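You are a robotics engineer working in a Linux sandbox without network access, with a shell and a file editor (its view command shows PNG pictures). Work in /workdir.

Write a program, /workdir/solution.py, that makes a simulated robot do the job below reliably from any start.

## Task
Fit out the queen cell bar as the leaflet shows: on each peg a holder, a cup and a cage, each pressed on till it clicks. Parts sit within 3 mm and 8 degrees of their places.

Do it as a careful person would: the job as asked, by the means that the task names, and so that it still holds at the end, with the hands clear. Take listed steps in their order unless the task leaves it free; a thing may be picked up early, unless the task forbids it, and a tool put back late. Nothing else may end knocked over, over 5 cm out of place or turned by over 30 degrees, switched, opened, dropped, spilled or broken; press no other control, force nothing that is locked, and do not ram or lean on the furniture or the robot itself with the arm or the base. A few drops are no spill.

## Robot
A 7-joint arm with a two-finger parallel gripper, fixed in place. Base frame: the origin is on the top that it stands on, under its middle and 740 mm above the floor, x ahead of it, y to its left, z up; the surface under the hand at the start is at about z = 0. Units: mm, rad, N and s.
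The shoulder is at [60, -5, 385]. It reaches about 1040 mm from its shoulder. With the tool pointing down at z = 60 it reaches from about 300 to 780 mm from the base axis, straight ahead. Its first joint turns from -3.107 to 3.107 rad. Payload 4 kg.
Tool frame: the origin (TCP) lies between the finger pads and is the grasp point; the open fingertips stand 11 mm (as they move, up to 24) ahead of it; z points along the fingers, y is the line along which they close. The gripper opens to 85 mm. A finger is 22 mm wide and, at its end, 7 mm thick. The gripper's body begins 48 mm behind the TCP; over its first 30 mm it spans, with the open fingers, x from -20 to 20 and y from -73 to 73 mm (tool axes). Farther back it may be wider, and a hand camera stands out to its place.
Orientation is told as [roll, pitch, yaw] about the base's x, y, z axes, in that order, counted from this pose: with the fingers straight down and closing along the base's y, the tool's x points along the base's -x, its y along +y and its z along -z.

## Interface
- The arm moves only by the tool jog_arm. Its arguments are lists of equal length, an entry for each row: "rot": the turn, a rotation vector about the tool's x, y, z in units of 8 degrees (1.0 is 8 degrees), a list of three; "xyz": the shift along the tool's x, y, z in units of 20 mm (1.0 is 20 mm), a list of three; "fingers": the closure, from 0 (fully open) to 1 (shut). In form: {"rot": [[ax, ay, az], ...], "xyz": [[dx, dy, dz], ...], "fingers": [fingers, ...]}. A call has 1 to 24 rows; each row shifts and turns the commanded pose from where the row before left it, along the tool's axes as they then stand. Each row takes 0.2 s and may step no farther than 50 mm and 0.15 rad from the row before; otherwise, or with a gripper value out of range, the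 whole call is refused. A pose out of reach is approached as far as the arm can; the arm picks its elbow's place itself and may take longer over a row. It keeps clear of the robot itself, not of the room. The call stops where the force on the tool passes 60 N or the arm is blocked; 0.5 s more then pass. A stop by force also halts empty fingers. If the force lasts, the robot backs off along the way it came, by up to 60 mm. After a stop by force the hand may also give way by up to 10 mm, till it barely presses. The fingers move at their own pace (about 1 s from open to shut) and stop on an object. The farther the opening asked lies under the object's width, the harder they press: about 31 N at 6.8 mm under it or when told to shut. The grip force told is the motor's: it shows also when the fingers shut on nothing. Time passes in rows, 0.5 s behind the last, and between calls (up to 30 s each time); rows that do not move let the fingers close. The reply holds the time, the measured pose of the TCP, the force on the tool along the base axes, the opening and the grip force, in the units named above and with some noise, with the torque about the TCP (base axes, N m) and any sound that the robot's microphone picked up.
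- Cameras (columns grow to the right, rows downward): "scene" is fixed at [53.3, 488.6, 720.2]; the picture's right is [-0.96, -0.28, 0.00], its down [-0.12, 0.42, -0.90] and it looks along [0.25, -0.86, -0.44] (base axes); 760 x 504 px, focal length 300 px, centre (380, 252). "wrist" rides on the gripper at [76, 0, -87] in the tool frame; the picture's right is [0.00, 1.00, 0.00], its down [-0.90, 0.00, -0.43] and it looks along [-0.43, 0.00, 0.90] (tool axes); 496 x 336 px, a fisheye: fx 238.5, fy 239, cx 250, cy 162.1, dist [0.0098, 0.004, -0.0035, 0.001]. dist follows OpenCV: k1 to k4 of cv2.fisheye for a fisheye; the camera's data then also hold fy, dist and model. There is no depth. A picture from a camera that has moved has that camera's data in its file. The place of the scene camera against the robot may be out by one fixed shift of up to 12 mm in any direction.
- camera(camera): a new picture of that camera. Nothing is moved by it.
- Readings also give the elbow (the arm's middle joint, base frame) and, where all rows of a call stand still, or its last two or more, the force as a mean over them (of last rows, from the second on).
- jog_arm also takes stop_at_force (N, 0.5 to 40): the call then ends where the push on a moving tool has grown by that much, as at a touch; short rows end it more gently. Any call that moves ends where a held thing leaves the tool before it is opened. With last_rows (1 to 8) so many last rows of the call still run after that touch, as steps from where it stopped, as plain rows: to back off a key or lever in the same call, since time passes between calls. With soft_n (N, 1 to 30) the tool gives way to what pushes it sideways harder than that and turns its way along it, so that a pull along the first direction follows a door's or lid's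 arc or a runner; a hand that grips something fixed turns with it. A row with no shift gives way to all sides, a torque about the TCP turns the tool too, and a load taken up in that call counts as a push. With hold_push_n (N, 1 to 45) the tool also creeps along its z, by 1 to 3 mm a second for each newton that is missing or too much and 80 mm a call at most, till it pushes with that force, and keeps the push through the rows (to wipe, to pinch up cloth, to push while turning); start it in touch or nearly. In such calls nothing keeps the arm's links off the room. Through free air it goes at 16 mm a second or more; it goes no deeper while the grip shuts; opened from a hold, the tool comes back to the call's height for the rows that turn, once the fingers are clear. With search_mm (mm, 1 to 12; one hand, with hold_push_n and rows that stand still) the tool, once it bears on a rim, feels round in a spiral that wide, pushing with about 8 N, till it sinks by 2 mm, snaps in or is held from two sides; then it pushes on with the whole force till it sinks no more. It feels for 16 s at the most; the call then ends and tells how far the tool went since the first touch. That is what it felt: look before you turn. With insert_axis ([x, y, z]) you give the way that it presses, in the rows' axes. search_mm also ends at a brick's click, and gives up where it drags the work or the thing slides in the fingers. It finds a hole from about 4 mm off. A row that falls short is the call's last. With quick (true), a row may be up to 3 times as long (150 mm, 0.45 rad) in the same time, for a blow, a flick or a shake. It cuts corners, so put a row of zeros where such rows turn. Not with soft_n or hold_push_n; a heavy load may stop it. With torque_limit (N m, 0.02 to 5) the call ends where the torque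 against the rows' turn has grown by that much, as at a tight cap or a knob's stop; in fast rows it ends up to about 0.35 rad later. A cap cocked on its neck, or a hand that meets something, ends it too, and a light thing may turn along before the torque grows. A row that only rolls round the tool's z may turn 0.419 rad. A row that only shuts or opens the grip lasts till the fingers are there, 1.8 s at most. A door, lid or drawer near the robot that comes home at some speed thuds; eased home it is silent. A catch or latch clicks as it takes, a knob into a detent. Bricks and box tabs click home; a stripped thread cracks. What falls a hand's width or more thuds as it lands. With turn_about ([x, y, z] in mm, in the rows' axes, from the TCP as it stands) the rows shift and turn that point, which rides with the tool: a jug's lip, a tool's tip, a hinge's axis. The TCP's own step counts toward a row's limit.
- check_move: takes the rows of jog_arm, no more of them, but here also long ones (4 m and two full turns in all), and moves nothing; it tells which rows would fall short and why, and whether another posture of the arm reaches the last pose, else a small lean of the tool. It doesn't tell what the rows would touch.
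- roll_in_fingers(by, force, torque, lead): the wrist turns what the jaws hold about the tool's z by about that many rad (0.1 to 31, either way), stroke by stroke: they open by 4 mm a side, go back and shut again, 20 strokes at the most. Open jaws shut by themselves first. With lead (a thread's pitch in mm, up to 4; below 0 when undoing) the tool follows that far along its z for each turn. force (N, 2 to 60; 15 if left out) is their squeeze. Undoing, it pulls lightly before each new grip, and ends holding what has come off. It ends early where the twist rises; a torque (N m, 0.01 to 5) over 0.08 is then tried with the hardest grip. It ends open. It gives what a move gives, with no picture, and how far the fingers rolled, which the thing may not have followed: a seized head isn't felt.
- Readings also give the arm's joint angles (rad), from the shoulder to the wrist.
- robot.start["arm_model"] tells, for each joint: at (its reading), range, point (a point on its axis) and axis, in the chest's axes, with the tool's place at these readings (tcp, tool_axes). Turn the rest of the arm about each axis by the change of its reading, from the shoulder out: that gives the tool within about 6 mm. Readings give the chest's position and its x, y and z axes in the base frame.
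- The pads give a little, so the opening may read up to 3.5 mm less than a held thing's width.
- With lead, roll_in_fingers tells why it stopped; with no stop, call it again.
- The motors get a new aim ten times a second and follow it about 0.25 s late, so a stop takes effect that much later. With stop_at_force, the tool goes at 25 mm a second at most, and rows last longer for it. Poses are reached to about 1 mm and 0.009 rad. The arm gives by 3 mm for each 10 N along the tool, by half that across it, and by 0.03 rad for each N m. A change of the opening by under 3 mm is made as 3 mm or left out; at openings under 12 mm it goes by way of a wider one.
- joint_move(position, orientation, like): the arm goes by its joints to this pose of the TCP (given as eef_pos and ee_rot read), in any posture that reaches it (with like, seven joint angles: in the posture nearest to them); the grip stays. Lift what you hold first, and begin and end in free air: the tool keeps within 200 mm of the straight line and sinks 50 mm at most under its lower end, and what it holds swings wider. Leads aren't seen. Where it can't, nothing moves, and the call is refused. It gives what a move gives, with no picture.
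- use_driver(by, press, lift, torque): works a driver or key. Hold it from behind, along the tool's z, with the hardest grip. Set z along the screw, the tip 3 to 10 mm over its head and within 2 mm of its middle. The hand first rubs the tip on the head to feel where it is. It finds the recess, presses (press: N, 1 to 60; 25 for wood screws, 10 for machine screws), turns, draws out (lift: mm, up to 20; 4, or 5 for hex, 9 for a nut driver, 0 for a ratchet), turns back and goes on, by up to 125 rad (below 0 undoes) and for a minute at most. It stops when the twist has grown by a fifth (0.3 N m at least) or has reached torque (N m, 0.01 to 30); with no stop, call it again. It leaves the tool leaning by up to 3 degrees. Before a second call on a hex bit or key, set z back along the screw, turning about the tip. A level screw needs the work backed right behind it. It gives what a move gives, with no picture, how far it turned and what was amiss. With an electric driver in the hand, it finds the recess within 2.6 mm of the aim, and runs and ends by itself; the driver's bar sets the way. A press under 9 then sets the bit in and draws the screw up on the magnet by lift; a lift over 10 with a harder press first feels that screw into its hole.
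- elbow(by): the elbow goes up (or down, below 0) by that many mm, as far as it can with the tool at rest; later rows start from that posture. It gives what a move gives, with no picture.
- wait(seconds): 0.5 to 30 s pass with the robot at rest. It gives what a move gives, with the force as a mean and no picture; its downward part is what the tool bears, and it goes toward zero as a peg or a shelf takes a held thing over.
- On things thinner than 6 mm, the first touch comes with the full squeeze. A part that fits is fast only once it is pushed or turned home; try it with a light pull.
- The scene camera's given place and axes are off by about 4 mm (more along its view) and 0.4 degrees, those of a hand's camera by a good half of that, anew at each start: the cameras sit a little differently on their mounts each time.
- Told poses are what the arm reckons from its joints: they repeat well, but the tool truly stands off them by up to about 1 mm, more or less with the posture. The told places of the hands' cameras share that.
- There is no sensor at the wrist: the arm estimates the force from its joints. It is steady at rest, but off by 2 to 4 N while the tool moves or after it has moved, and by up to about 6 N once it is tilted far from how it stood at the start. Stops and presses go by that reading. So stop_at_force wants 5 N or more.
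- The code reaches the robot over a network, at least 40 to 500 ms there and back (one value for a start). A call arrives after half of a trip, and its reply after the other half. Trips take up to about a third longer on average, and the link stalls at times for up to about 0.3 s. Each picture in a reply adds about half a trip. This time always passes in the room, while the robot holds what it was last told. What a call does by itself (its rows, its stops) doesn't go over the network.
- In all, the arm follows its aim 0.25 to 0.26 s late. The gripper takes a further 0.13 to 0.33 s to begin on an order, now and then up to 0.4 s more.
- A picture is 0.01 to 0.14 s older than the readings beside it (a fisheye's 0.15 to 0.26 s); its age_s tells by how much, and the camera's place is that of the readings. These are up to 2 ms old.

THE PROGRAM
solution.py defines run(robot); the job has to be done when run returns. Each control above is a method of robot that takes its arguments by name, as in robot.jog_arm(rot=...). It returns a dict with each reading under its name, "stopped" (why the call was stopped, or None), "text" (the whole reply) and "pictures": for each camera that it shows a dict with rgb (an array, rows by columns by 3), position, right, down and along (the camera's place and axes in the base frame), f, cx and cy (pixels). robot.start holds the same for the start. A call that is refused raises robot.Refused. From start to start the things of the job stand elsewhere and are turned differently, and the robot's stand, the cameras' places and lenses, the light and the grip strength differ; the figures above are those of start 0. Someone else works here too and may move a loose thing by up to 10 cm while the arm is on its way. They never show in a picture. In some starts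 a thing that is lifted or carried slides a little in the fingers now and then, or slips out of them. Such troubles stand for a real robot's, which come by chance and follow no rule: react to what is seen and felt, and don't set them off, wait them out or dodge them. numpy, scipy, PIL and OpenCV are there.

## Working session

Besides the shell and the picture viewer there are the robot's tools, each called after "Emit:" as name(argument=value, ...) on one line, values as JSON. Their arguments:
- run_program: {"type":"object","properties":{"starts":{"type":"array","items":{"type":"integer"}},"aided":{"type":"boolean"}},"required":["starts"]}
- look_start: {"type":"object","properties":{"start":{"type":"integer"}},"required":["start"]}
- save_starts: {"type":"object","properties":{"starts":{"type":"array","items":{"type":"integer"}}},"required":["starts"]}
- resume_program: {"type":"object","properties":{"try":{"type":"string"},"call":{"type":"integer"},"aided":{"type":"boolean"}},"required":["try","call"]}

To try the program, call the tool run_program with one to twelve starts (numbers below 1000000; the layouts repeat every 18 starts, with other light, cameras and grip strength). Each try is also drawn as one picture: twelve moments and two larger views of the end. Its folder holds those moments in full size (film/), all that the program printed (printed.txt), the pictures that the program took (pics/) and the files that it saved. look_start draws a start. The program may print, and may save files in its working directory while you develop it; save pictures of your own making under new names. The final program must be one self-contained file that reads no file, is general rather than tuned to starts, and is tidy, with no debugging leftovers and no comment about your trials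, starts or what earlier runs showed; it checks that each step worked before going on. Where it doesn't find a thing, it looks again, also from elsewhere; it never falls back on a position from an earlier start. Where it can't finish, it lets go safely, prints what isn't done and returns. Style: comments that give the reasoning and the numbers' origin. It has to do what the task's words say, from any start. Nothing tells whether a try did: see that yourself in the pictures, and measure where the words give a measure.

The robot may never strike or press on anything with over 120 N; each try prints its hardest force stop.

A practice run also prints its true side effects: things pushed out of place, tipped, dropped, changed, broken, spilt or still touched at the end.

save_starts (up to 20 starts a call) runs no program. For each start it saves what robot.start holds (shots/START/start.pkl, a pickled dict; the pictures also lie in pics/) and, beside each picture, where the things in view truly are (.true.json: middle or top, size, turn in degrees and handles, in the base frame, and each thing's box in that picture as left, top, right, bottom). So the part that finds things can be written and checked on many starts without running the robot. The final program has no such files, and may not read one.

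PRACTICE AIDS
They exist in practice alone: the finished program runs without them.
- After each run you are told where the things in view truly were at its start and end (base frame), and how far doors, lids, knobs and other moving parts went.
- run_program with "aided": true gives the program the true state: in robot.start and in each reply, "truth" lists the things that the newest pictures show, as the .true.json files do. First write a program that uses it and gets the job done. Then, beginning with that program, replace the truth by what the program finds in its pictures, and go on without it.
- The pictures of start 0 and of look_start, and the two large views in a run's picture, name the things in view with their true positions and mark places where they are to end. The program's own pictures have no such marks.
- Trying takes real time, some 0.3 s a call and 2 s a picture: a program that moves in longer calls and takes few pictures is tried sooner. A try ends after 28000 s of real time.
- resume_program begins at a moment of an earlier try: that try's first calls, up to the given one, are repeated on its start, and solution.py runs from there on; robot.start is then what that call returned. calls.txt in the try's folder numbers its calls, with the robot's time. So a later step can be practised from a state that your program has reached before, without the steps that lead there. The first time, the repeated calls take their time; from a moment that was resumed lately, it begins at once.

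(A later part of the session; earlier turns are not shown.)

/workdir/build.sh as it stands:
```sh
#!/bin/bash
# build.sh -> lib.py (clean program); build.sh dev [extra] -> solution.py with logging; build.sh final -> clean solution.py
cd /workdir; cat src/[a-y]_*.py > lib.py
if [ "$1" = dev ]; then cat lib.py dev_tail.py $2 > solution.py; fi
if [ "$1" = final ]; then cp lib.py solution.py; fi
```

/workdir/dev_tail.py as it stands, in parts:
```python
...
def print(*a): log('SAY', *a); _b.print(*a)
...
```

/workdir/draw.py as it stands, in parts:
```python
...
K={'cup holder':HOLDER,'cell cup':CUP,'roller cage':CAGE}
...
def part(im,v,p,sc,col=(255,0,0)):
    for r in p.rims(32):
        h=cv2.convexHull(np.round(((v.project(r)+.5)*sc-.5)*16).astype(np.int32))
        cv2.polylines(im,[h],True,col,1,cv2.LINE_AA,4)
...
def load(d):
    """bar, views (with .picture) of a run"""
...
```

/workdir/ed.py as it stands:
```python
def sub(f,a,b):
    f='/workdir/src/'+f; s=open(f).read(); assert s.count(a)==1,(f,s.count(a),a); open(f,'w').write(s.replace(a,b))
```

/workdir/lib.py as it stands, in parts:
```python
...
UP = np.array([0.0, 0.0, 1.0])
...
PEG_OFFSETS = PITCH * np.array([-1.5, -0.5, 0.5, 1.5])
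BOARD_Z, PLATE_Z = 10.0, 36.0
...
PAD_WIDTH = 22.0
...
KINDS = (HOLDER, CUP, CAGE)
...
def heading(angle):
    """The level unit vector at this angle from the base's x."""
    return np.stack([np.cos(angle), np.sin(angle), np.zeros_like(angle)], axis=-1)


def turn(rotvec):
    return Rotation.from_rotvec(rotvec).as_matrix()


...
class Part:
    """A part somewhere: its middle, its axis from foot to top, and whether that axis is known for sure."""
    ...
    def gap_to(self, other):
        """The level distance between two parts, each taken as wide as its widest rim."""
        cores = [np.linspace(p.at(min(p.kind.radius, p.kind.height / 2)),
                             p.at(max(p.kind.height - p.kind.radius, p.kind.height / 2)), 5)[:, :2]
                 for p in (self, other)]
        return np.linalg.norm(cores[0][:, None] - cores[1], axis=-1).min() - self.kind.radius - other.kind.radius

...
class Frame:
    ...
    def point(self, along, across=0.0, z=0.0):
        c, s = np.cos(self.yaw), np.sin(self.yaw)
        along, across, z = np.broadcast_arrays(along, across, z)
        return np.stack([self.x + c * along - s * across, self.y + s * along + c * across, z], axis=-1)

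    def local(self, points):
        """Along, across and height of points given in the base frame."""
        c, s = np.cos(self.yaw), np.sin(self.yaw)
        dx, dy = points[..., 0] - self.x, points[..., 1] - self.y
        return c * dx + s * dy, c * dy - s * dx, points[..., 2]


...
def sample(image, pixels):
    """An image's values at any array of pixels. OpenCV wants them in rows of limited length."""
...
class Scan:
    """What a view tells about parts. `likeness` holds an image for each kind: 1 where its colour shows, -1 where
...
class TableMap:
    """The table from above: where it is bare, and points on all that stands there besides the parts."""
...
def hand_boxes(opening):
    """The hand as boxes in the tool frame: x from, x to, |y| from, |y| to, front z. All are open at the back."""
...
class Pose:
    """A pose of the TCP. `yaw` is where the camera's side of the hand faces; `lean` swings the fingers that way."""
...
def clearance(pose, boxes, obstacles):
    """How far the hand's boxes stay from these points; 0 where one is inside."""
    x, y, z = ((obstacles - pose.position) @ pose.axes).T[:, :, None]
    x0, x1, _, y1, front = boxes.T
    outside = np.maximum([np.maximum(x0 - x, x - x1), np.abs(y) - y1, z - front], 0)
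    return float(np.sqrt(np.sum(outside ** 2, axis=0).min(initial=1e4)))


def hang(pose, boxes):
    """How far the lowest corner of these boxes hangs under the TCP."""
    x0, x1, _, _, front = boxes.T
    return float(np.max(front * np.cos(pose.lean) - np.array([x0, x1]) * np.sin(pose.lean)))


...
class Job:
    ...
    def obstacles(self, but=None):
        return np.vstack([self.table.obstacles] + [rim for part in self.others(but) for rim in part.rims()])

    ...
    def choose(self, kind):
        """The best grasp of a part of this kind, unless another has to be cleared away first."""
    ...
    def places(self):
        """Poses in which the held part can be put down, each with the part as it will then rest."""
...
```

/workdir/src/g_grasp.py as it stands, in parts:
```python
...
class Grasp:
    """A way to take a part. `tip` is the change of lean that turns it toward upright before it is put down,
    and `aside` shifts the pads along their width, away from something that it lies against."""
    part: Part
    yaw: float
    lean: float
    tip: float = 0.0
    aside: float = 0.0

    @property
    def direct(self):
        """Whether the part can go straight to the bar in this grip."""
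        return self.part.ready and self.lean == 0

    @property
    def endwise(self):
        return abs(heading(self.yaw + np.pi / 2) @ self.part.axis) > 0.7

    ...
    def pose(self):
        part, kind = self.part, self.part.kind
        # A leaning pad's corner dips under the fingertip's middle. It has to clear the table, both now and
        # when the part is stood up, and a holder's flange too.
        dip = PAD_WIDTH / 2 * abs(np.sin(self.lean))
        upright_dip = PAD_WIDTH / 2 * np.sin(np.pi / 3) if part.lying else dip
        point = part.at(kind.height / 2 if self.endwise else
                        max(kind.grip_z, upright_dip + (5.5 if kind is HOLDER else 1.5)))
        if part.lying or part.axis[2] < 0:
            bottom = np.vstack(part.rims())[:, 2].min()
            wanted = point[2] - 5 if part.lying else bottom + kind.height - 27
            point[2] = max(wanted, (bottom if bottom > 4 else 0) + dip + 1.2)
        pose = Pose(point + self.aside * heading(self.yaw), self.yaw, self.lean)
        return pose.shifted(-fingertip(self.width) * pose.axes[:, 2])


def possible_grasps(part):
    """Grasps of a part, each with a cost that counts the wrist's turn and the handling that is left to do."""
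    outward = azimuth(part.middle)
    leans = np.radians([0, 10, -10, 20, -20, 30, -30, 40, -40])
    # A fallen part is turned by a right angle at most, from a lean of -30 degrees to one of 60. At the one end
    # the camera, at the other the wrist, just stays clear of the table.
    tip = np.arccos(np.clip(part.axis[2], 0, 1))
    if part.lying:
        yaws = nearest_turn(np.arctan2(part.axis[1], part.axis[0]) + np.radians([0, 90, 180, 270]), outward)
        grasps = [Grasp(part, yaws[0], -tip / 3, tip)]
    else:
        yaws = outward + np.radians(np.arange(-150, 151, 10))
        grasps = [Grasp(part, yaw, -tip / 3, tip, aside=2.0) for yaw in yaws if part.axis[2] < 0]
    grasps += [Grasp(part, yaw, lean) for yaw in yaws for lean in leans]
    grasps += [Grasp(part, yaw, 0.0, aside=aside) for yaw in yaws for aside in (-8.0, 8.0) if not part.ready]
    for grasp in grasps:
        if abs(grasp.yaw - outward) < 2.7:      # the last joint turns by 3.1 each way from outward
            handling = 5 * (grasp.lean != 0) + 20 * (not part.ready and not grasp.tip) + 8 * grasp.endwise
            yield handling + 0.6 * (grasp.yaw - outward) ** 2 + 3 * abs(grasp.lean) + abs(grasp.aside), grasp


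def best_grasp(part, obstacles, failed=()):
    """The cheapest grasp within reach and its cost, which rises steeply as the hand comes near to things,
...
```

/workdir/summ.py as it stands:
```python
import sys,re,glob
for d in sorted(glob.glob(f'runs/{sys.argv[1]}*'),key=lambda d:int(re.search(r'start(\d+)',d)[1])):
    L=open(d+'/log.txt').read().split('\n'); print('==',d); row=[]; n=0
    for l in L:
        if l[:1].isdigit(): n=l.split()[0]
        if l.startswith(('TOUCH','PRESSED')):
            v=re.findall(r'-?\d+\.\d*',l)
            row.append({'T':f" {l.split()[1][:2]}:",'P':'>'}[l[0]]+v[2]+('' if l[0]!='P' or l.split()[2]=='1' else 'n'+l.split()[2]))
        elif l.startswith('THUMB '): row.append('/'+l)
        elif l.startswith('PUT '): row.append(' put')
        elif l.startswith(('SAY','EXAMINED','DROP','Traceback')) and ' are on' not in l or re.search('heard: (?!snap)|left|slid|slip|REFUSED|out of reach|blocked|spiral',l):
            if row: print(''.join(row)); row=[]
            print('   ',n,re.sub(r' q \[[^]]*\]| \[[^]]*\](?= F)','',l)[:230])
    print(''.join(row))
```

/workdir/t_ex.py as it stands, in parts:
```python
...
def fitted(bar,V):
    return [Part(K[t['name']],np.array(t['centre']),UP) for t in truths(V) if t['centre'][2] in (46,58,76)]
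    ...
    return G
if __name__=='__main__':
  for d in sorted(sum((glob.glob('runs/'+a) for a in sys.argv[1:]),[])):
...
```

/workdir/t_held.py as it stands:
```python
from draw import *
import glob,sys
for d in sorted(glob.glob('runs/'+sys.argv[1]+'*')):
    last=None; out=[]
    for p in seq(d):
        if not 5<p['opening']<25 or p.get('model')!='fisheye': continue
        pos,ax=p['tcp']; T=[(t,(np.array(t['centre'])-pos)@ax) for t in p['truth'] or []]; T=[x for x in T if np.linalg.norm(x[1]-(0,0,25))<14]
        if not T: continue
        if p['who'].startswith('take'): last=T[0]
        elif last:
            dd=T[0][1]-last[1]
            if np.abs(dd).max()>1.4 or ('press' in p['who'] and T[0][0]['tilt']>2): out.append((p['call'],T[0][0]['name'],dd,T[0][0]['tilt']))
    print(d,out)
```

Emit:
run_program(starts=[18,19,25,26,27,28], aided=true)

```text
start 18: the program ran to its end; ended at 553 s after 337 calls; force stops 0; side effects: none; picture: runs/026_start18/film.png
truly, at the start (base frame, mm): cup holder middle [733.0, 55.0, 10.0], turned 11.0 degrees; cell cup middle [457.0, -27.0, 9.0], turned -177.0 degrees; roller cage middle [580.0, 245.0, 36.0], turned -145.0 degrees; cup holder middle [573.0, -95.0, 10.0], turned 79.0 degrees; cell cup middle [337.0, 168.0, 9.0], turned -147.0 degrees; roller cage middle [277.0, -24.0, 36.0], turned -58.0 degrees; cup holder middle [753.0, -161.0, 10.0], turned 99.0 degrees; cell cup middle [591.0, -21.0, 9.0], turned 2.0 degrees; roller cage middle [393.0, 130.0, 36.0], turned -149.0 degrees; cup holder middle [620.0, -90.0, 10.0], turned 119.0 degrees; cell cup middle [377.0, -75.0, 9.0], turned 54.0 degrees; roller cage middle [457.0, 15.0, 36.0], turned -81.0 degrees
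truly, at the end (base frame, mm): roller cage middle [473.0, 65.0, 76.0], turned -167.0 degrees; roller cage middle [581.0, 65.0, 76.0], turned -57.0 degrees; roller cage middle [419.0, 65.0, 76.0], turned -169.0 degrees; roller cage middle [527.0, 65.0, 76.0], turned 23.0 degrees; cell bar leaflet middle [497.0, -254.0, 133.0], turned -176.0 degrees
a part has slipped from the fingers; looking again
4 of 4 holders are on
4 of 4 cups are on
4 of 4 cages are on

start 19: the program ran to its end; ended at 549 s after 290 calls; force stops 0; side effects: none; picture: runs/026_start19/film.png
truly, at the start (base frame, mm): cup holder middle [697.0, 62.0, 10.0], turned -112.0 degrees; roller cage middle [408.0, -62.0, 36.0], turned -99.0 degrees; cup holder middle [764.0, -81.0, 10.0], turned -72.0 degrees; cell cup middle [319.0, -99.0, 9.0], turned -136.0 degrees; roller cage middle [158.0, -24.0, 36.0], turned 130.0 degrees; cup holder middle [658.0, -62.0, 10.0], turned 58.0 degrees; cell cup middle [473.0, -159.0, 9.0], turned -19.0 degrees; roller cage middle [593.0, -42.0, 36.0], turned -133.0 degrees; cup holder middle [695.0, 7.0, 10.0], turned -173.0 degrees; cell cup middle [356.0, 172.0, 9.0], turned -164.0 degrees; roller cage middle [621.0, 85.0, 36.0], turned 164.0 degrees; cell bar leaflet middle [590.0, -303.0, 133.0], turned -176.0 degrees; grafting tool middle [99.0, -260.0, 4.0], turned -156.0 degrees
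truly, at the end (base frame, mm): roller cage middle [527.0, 15.0, 76.0], turned -49.0 degrees; roller cage middle [581.0, 15.0, 76.0], turned 145.0 degrees; roller cage middle [473.0, 15.0, 76.0], turned -127.0 degrees; roller cage middle [419.0, 15.0, 76.0], turned 155.0 degrees; cell bar leaflet middle [590.0, -303.0, 133.0], turned -176.0 degrees
4 of 4 holders are on
4 of 4 cups are on
4 of 4 cages are on

start 25: the program ran to its end; ended at 617 s after 332 calls; force stops 0; side effects: none; picture: runs/026_start25/film.png
truly, at the start (base frame, mm): cup holder middle [495.0, -163.0, 10.0], turned -74.0 degrees; cell cup middle [627.0, 73.0, 9.0], turned 139.0 degrees; roller cage middle [199.0, 22.0, 36.0], turned 9.0 degrees; cup holder middle [484.0, 106.0, 10.0], turned -165.0 degrees; cell cup middle [788.0, -6.0, 9.0], turned 162.0 degrees; roller cage middle [345.0, 207.0, 36.0], turned 48.0 degrees; cup holder middle [636.0, -94.0, 10.0], turned -133.0 degrees; cell cup middle [449.0, -130.0, 9.0], turned -43.0 degrees; roller cage middle [415.0, 149.0, 36.0], turned 161.0 degrees; cup holder middle [773.0, 106.0, 10.0], turned 95.0 degrees; cell cup middle [541.0, -132.0, 9.0], turned -176.0 degrees; roller cage middle [262.0, 13.0, 36.0], turned -105.0 degrees; cell bar leaflet middle [562.0, -317.0, 133.0], turned 176.0 degrees
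truly, at the end (base frame, mm): roller cage middle [581.0, 15.0, 76.0], turned 1.0 degrees; roller cage middle [473.0, 15.0, 76.0], turned 13.0 degrees; roller cage middle [419.0, 15.0, 76.0], turned 139.0 degrees; roller cage middle [527.0, 15.0, 76.0], turned -129.0 degrees; cell bar leaflet middle [562.0, -317.0, 133.0], turned 176.0 degrees
4 of 4 holders are on
4 of 4 cups are on
4 of 4 cages are on

start 26: the program ran to its end; ended at 701 s after 339 calls; force stops 0; side effects: none; picture: runs/026_start26/film.png
truly, at the start (base frame, mm): cup holder middle [549.0, -100.0, 10.0], turned -21.0 degrees; roller cage middle [303.0, -3.0, 36.0], turned 166.0 degrees; cup holder middle [492.0, -48.0, 10.0], turned 113.0 degrees; cell cup middle [501.0, -164.0, 9.0], turned -96.0 degrees; roller cage middle [441.0, 129.0, 36.0], turned 106.0 degrees; cup holder middle [581.0, 120.0, 10.0], turned 39.0 degrees; cell cup middle [291.0, -44.0, 9.0], turned 176.0 degrees; roller cage middle [483.0, -118.0, 36.0], turned -178.0 degrees; cup holder middle [574.0, -171.0, 10.0], turned -18.0 degrees; cell cup middle [207.0, -140.0, 9.0], turned -131.0 degrees; roller cage middle [370.0, 63.0, 36.0], turned -67.0 degrees; cell bar leaflet middle [554.0, -296.0, 133.0], turned 180.0 degrees; grafting tool middle [99.0, -260.0, 4.0], turned -156.0 degrees
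truly, at the end (base frame, mm): roller cage middle [581.0, 15.0, 76.0], turned -172.0 degrees; roller cage middle [473.0, 15.0, 76.0], turned 87.0 degrees; roller cage middle [527.0, 15.0, 76.0], turned -162.0 degrees; roller cage middle [419.0, 15.0, 76.0], turned -78.0 degrees; cell bar leaflet middle [554.0, -296.0, 133.0], turned 180.0 degrees
the holder is not between the fingers; looking again
4 of 4 holders are on
4 of 4 cups are on
4 of 4 cages are on

start 27: the program ran to its end; ended at 515 s after 308 calls; force stops 0; side effects: none; picture: runs/026_start27/film.png
truly, at the start (base frame, mm): cup holder middle [838.0, 107.0, 10.0], turned 87.0 degrees; cell cup middle [657.0, 78.0, 9.0], turned 127.0 degrees; roller cage middle [524.0, 66.0, 36.0], turned -77.0 degrees; cup holder middle [695.0, -38.0, 10.0], turned -64.0 degrees; cell cup middle [380.0, 219.0, 9.0], turned -146.0 degrees; roller cage middle [317.0, 169.0, 36.0], turned -113.0 degrees; cup holder middle [490.0, 269.0, 10.0], turned 5.0 degrees; cell cup middle [664.0, 181.0, 9.0], turned 82.0 degrees; roller cage middle [408.0, 33.0, 36.0], turned 157.0 degrees; cup holder middle [841.0, 164.0, 10.0], turned 17.0 degrees; cell cup middle [362.0, 5.0, 9.0], turned -165.0 degrees; roller cage middle [466.0, 189.0, 36.0], turned 97.0 degrees
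truly, at the end (base frame, mm): roller cage middle [581.0, 115.0, 76.0], turned -163.0 degrees; roller cage middle [473.0, 115.0, 76.0], turned -147.0 degrees; roller cage middle [527.0, 115.0, 76.0], turned 120.0 degrees; roller cage middle [419.0, 115.0, 76.0], turned 71.0 degrees; cell bar leaflet middle [452.0, -192.0, 133.0], turned 174.0 degrees
4 of 4 holders are on
4 of 4 cups are on
4 of 4 cages are on

start 28: the program ran to its end; ended at 601 s after 296 calls; force stops 0; side effects: none; picture: runs/026_start28/film.png
truly, at the start (base frame, mm): cup holder middle [661.0, -17.0, 10.0], turned 138.0 degrees; cell cup middle [330.0, 24.0, 9.0], turned -122.0 degrees; roller cage middle [346.0, -153.0, 36.0], turned -54.0 degrees; cup holder middle [729.0, 10.0, 10.0], turned -148.0 degrees; cell cup middle [530.0, 111.0, 9.0], turned -38.0 degrees; roller cage middle [426.0, -116.0, 36.0], turned 58.0 degrees; cup holder middle [672.0, 69.0, 10.0], turned 17.0 degrees; cell cup middle [413.0, -26.0, 9.0], turned -56.0 degrees; roller cage middle [596.0, -62.0, 36.0], turned -17.0 degrees; cup holder middle [770.0, -86.0, 10.0], turned -179.0 degrees; cell cup middle [444.0, 188.0, 9.0], turned -150.0 degrees; roller cage middle [496.0, -40.0, 36.0], turned -79.0 degrees; cell bar leaflet middle [579.0, -304.0, 133.0], turned 176.0 degrees
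truly, at the end (base frame, mm): cup holder middle [581.0, 15.0, 46.0], turned 140.0 degrees; cell cup middle [527.0, 15.0, 58.0], turned -128.0 degrees; roller cage middle [346.0, -153.0, 36.0], turned -54.0 degrees; cup holder middle [419.0, 15.0, 46.0], turned -147.0 degrees; cell cup middle [419.0, 15.0, 58.0], turned -50.0 degrees; roller cage middle [426.0, -116.0, 36.0], turned 58.0 degrees; cup holder middle [473.0, 15.0, 46.0], turned -14.0 degrees; cell cup middle [413.0, -26.0, 9.0], turned -56.0 degrees; roller cage middle [596.0, -62.0, 36.0], turned -17.0 degrees; cup holder middle [527.0, 15.0, 46.0], turned -173.0 degrees; cell cup middle [473.0, 15.0, 58.0], turned -176.0 degrees; roller cage middle [496.0, -40.0, 36.0], turned -79.0 degrees; cell bar leaflet middle [579.0, -304.0, 133.0], turned 176.0 degrees
the holder is not between the fingers; looking again
no cup is in sight and within reach; looking again
no cup is in sight and within reach; looking again
no cup is in sight and within reach; looking again
no cup is in sight and within reach; looking again
no cup is in sight and within reach; looking again
no cup is in sight and within reach; looking again
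Not done: no cup is in sight and within reach
4 of 4 holders are on
3 of 4 cups are on
0 of 4 cages are on
```

```bash
cd /workdir; python summ.py 026 | cut -c1-200; python t_held.py 026
```

```text
== runs/026_start18
 ho:6.>0. ho:6.4>0.4 ho:6.3>0.1 put ho:6.4>-0.2 cu:1.>-0.2 cu:1.1>-0.1 cu:1.4>-0.3 cu:3.7>-0.4 ca:1.>-0.2
    242 242 press_on>travel 16 t385 [527.9, 156.0, 153.8] F [-0.6, 1.0, 0.4] o 0.0 25.4 stopped in row 9: the held thing left the tool; the commanded pose is now the measured one
    242 SAY a part has slipped from the fingers; looking again
    263 EXAMINED cage[553.5 198.1  36. ][ 0.  0. 10.]S
 ca:1.>-0.2 ca:1.5>0.1 put ca:1.3>-0.2
== runs/026_start19
 ho:2.3>0.5 ho:5.9>-0.4 ho:5.8>-0.8 ho:6.2>-0.2 cu:1.8>-0.1 cu:1.4>0.1 cu:1.2>0.1 cu:1.3>-0.4 ca:1.3>0.2 ca:1.3>0.1 ca:1.4>-0. put ca:1.>0.
== runs/026_start25
 ho:6.3>0.1 ho:6.1>-0.2 ho:6.1>-0.2 put ho:6.1>-0.1 cu:1.4>-0. cu:1.3>0.1 cu:5.2>0.1 put cu:1.5>-0.3 ca:1.1>0. ca:1.3>-0.2 put ca:1.5>-0.1 put ca:1.5>0.2
== runs/026_start26
    32 SAY the holder is not between the fingers; looking again
    54 EXAMINED holder[ 624.3 -101.9   10. ][ 0.  0. 10.]S
 ho:3.7>0.2 ho:5.7>-0.3 ho:5.4>-0.3 ho:6.>0. cu:1.3>-0.3 cu:1.1>-0.2 put cu:1.4>0.1 put cu:1.3>-0.1 ca:1.3>-0.2 ca:1.2>-0. ca:1.3>-0.2 put ca:1.3>-0.1
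== runs/026_start27
 ho:6.1>-0.1 ho:5.9>0.2 put ho:6.1>-0.1 put ho:5.9>0.1 cu:1.6>-0. cu:1.>-0.2 cu:1.1>-0.1 put cu:1.5>-0.2 ca:1.5>0.2 ca:1.2>-0.3 ca:1.3>-0.2 ca:0.7>-0.7
== runs/026_start28
    32 SAY the holder is not between the fingers; looking again
    54 EXAMINED holder[591.  122.1  10. ][ 0.  0. 10.]S
 ho:6.3>-0. ho:6.1>-0.1 put ho:6.1>0. ho:5.8>0.2 cu:3.7>-0.1 cu:1.1>-0.2 cu:1.2>-0.
    209 SAY no cup is in sight and within reach; looking again
    223 SAY no cup is in sight and within reach; looking again
    237 SAY no cup is in sight and within reach; looking again
    251 SAY no cup is in sight and within reach; looking again
    265 SAY no cup is in sight and within reach; looking again
    279 SAY no cup is in sight and within reach; looking again
    293 SAY Not done: no cup is in sight and within reach

runs/026_start18 [(293, 'roller cage', array([-1.45,  0.63,  0.41]), 0)]
runs/026_start19 []
runs/026_start25 []
runs/026_start26 []
runs/026_start27 []
runs/026_start28 []
```

```bash
cd /workdir; python - <<'E'
from ed import sub
sub('g_grasp.py','''    """A way to take a part. `tip` is the change of lean that turns it toward upright before it is put down,
    and `aside` shifts the pads along their width, away from something that it lies against."""''','''    """A way to take a part. `tip` is the change of lean that turns it toward upright before it is put down.
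    `aside` and `higher` shift the pads, along their width and up, away from something that it rests against."""''')
sub('g_grasp.py','''    aside: float = 0.0
''','''    aside: float = 0.0
    higher: float = 0.0
''')
sub('g_grasp.py','return self.part.ready and self.lean == 0','return self.part.ready and self.lean == 0 and abs(self.aside) < PAD_WIDTH / 4')
sub('g_grasp.py','Pose(point + self.aside * heading(self.yaw), self.yaw','Pose(point + self.aside * heading(self.yaw) + self.higher * UP, self.yaw')
sub('g_grasp.py','''    grasps += [Grasp(part, yaw, lean) for yaw in yaws for lean in leans]
    grasps += [Grasp(part, yaw, 0.0, aside=aside) for yaw in yaws for aside in (-8.0, 8.0) if not part.ready]
''','''    grasps += [Grasp(part, yaw, lean, higher=higher) for yaw in yaws for lean in leans for higher in (0.0, 2.5)]
    grasps += [Grasp(part, yaw, 0.0, aside=aside) for yaw in yaws for aside in (-8.0, -4.0, 4.0, 8.0)]
''')
sub('g_grasp.py','''            yield handling + 0.6 * (grasp.yaw - outward) ** 2 + 3 * abs(grasp.lean) + abs(grasp.aside), grasp
''','''            weakness = abs(grasp.aside) + 3 * grasp.higher
            yield handling + weakness + 0.6 * (grasp.yaw - outward) ** 2 + 3 * abs(grasp.lean), grasp
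''')
sub('g_grasp.py','''"""Grasps of a part, each with a cost that counts the wrist's turn and the handling that is left to do."""''','''"""Grasps of a part, each with a cost for the handling that is left, for a weak hold and for the wrist's turn."""''')
E
./build.sh; cat > t_maps.py <<'E'
from draw import *
import glob
M={}
for d in sorted(glob.glob('runs/01[012]*')+glob.glob('runs/026*')+glob.glob('runs/025*')):
    M[int(d.split('start')[1])%18]=d
O={}
for k,d in sorted(M.items()):
    bar,V=load(d); V=V[:11]; T={}
    for v in V:
        for t in v.truth:
            if t['name'] in K: T[tuple(np.round(t['centre'],-1))]=t
    P=[]
    for t in T.values():
        p=Part(K[t['name']],np.array([*t['centre'][:2],K[t['name']].height/2]),UP,True)
        if all(np.linalg.norm(p.middle-q.middle)>5 for q in P): P.append(p)
    O[k]=(bar,P,TableMap([Scan(v,bar,[]) for v in V],bar,P)); print(k,d,len(P),O[k][2].leaflet is not None,flush=True)
pickle.dump(O,open('maps.pkl','wb'))
E
python t_maps.py | tr '\n' ';'
cat > t_plan.py <<'E'
from draw import *
import sys,time
O=pickle.load(open('maps.pkl','rb'))
def free(bar,tab,p,P):
    a,c,_=bar.local(p.middle); r=p.kind.radius
    if abs(a)<145+r and abs(c)<35+r: return False
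    ring=p.middle+(r+2)*heading(np.arange(0,6.3,.5))
    return sample(tab.bare,(ring[:,:2]-tab.corner)/4).min()>.5 and all(p.gap_to(q)>0 for q in P)
def trial(k,seed):
    rng=np.random.default_rng([k,seed]); bar,P,tab=O[k]
    P=[replace(p,middle=p.middle+(*rng.normal(0,.8,2),0)) for p in P]; moved=None
    if seed:
        i=rng.integers(12); p=P.pop(i)
        while True:
            moved=replace(p,middle=p.middle+rng.uniform(40,100)*heading(rng.uniform(0,6.3)))
            if free(bar,tab,moved,P): break
        P.append(moved)
    j=Job.__new__(Job); j.bar,j.table,j.loose,j.fitted,j.failed=bar,tab,P,[],[]; out=[]; worst=99
    for kind in KINDS:
        for peg in PEG_OFFSETS:
            for n in range(8):
                try: g=j.choose(kind)
                except Trouble: return print(k,seed,'FAIL',kind.name,[(p.middle,p is moved) for p in j.loose if p.kind is kind],flush=True)
                j.loose.remove(g.part); pose=g.pose; ob=j.obstacles(); b=hand_boxes(g.opening)
                room=clearance(pose,b,ob[ob[:,2]>pose.position[2]-hang(pose,b)])
                if room<3 or g.aside or g.higher or g.part.kind is not kind: out.append(f"{g.part.kind.name[:2]}{'' if g.part.kind is kind else '*'}{g.part.middle[:2].round()} r{room:.1f} a{g.aside:.0f} h{g.higher} l{np.degrees(g.lean):.0f}")
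                if g.direct and g.part.kind is kind: break
                j.grasp=g; j.held=Part(g.part.kind,(g.part.middle-pose.position)@pose.axes,UP@pose.axes,True)
                opts=[(best_grasp(p,ob)[0]+.05*r,p) for r,(q,p) in enumerate(islice(j.places(),12))]
                if not opts: return print(k,seed,'NOPLACE',g,flush=True)
                j.loose.append(min(opts,key=lambda o:o[0])[1])
            else: return print(k,seed,'LOOP',out,flush=True)
            j.fitted.append(Part(kind,bar.point(peg,0,PLATE_Z+kind.seat_z+kind.height/2),UP))
    if out: print(k,seed,out,flush=True)
if __name__=='__main__':
  for seed in map(int,sys.argv[1:]):
    for k in O: trial(k,seed)
E
export OMP_NUM_THREADS=1; time (python t_plan.py 0 > tmp/o1 & python t_plan.py 1 > tmp/o2; wait); cat tmp/o1 tmp/o2
```

```text
0 runs/026_start18 12 True;1 runs/026_start19 12 True;2 runs/011_start2 12 True;3 runs/010_start3 12 True;4 runs/010_start4 12 True;5 runs/010_start5 12 True;6 runs/010_start6 12 True;7 runs/026_start25 12 True;8 runs/026_start26 12 True;9 runs/026_start27 12 True;10 runs/026_start28 12 True;11 runs/025_start1001 12 True;12 runs/012_start12 12 True;13 runs/012_start13 12 True;14 runs/012_start14 12 True;15 runs/025_start1005 12 True;16 runs/025_start1006 12 True;17 runs/012_start17 12 True;0 0 FAIL holder []
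1 0 FAIL holder []
2 0 FAIL holder []
3 0 FAIL holder []
4 0 FAIL holder []
5 0 FAIL holder []
6 0 FAIL holder []
7 0 FAIL holder []
8 0 FAIL holder []
9 0 FAIL holder []
10 0 FAIL holder []
11 0 FAIL holder []
12 0 FAIL holder []
13 0 FAIL holder []
14 0 FAIL holder []
15 0 FAIL holder []
16 0 FAIL holder []
17 0 FAIL holder []
0 1 FAIL holder []
1 1 FAIL holder []
2 1 FAIL holder []
3 1 FAIL holder []
4 1 FAIL holder []
5 1 FAIL holder []
6 1 FAIL holder []
7 1 FAIL holder []
8 1 FAIL holder []
9 1 FAIL holder []
10 1 FAIL holder []
11 1 FAIL holder []
12 1 FAIL holder []
13 1 FAIL holder []
14 1 FAIL holder []
15 1 FAIL holder []
16 1 FAIL holder []
17 1 FAIL holder []
real	0m0.703s
user	0m1.217s
sys	0m0.138s
```

```bash
cd /workdir && cat t_plan.py && wc -l src/*
```

```text
from draw import *
import sys,time
O=pickle.load(open('maps.pkl','rb'))
def free(bar,tab,p,P):
    a,c,_=bar.local(p.middle); r=p.kind.radius
    if abs(a)<145+r and abs(c)<35+r: return False
    ring=p.middle+(r+2)*heading(np.arange(0,6.3,.5))
    return sample(tab.bare,(ring[:,:2]-tab.corner)/4).min()>.5 and all(p.gap_to(q)>0 for q in P)
def trial(k,seed):
    rng=np.random.default_rng([k,seed]); bar,P,tab=O[k]
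    P=[replace(p,middle=p.middle+(*rng.normal(0,.8,2),0)) for p in P]; moved=None
    if seed:
        i=rng.integers(12); p=P.pop(i)
        while True:
            moved=replace(p,middle=p.middle+rng.uniform(40,100)*heading(rng.uniform(0,6.3)))
            if free(bar,tab,moved,P): break
        P.append(moved)
    j=Job.__new__(Job); j.bar,j.table,j.loose,j.fitted,j.failed=bar,tab,P,[],[]; out=[]; worst=99
    for kind in KINDS:
        for peg in PEG_OFFSETS:
            for n in range(8):
                try: g=j.choose(kind)
                except Trouble: return print(k,seed,'FAIL',kind.name,[(p.middle,p is moved) for p in j.loose if p.kind is kind],flush=True)
                j.loose.remove(g.part); pose=g.pose; ob=j.obstacles(); b=hand_boxes(g.opening)
                room=clearance(pose,b,ob[ob[:,2]>pose.position[2]-hang(pose,b)])
                if room<3 or g.aside or g.higher or g.part.kind is not kind: out.append(f"{g.part.kind.name[:2]}{'' if g.part.kind is kind else '*'}{g.part.middle[:2].round()} r{room:.1f} a{g.aside:.0f} h{g.higher} l{np.degrees(g.lean):.0f}")
                if g.direct and g.part.kind is kind: break
                j.grasp=g; j.held=Part(g.part.kind,(g.part.middle-pose.position)@pose.axes,UP@pose.axes,True)
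                opts=[(best_grasp(p,ob)[0]+.05*r,p) for r,(q,p) in enumerate(islice(j.places(),12))]
                if not opts: return print(k,seed,'NOPLACE',g,flush=True)
                j.loose.append(min(opts,key=lambda o:o[0])[1])
            else: return print(k,seed,'LOOP',out,flush=True)
            j.fitted.append(Part(kind,bar.point(peg,0,PLATE_Z+kind.seat_z+kind.height/2),UP))
    if out: print(k,seed,out,flush=True)
if __name__=='__main__':
  for seed in map(int,sys.argv[1:]):
    for k in O: trial(k,seed)
  148 src/a_head.py
  109 src/b_view.py
   74 src/c_bar.py
  192 src/d_parts.py
   67 src/e_room.py
  110 src/f_hand.py
   84 src/g_grasp.py
  108 src/h_arm.py
  357 src/j_job.py
 1249 total
```

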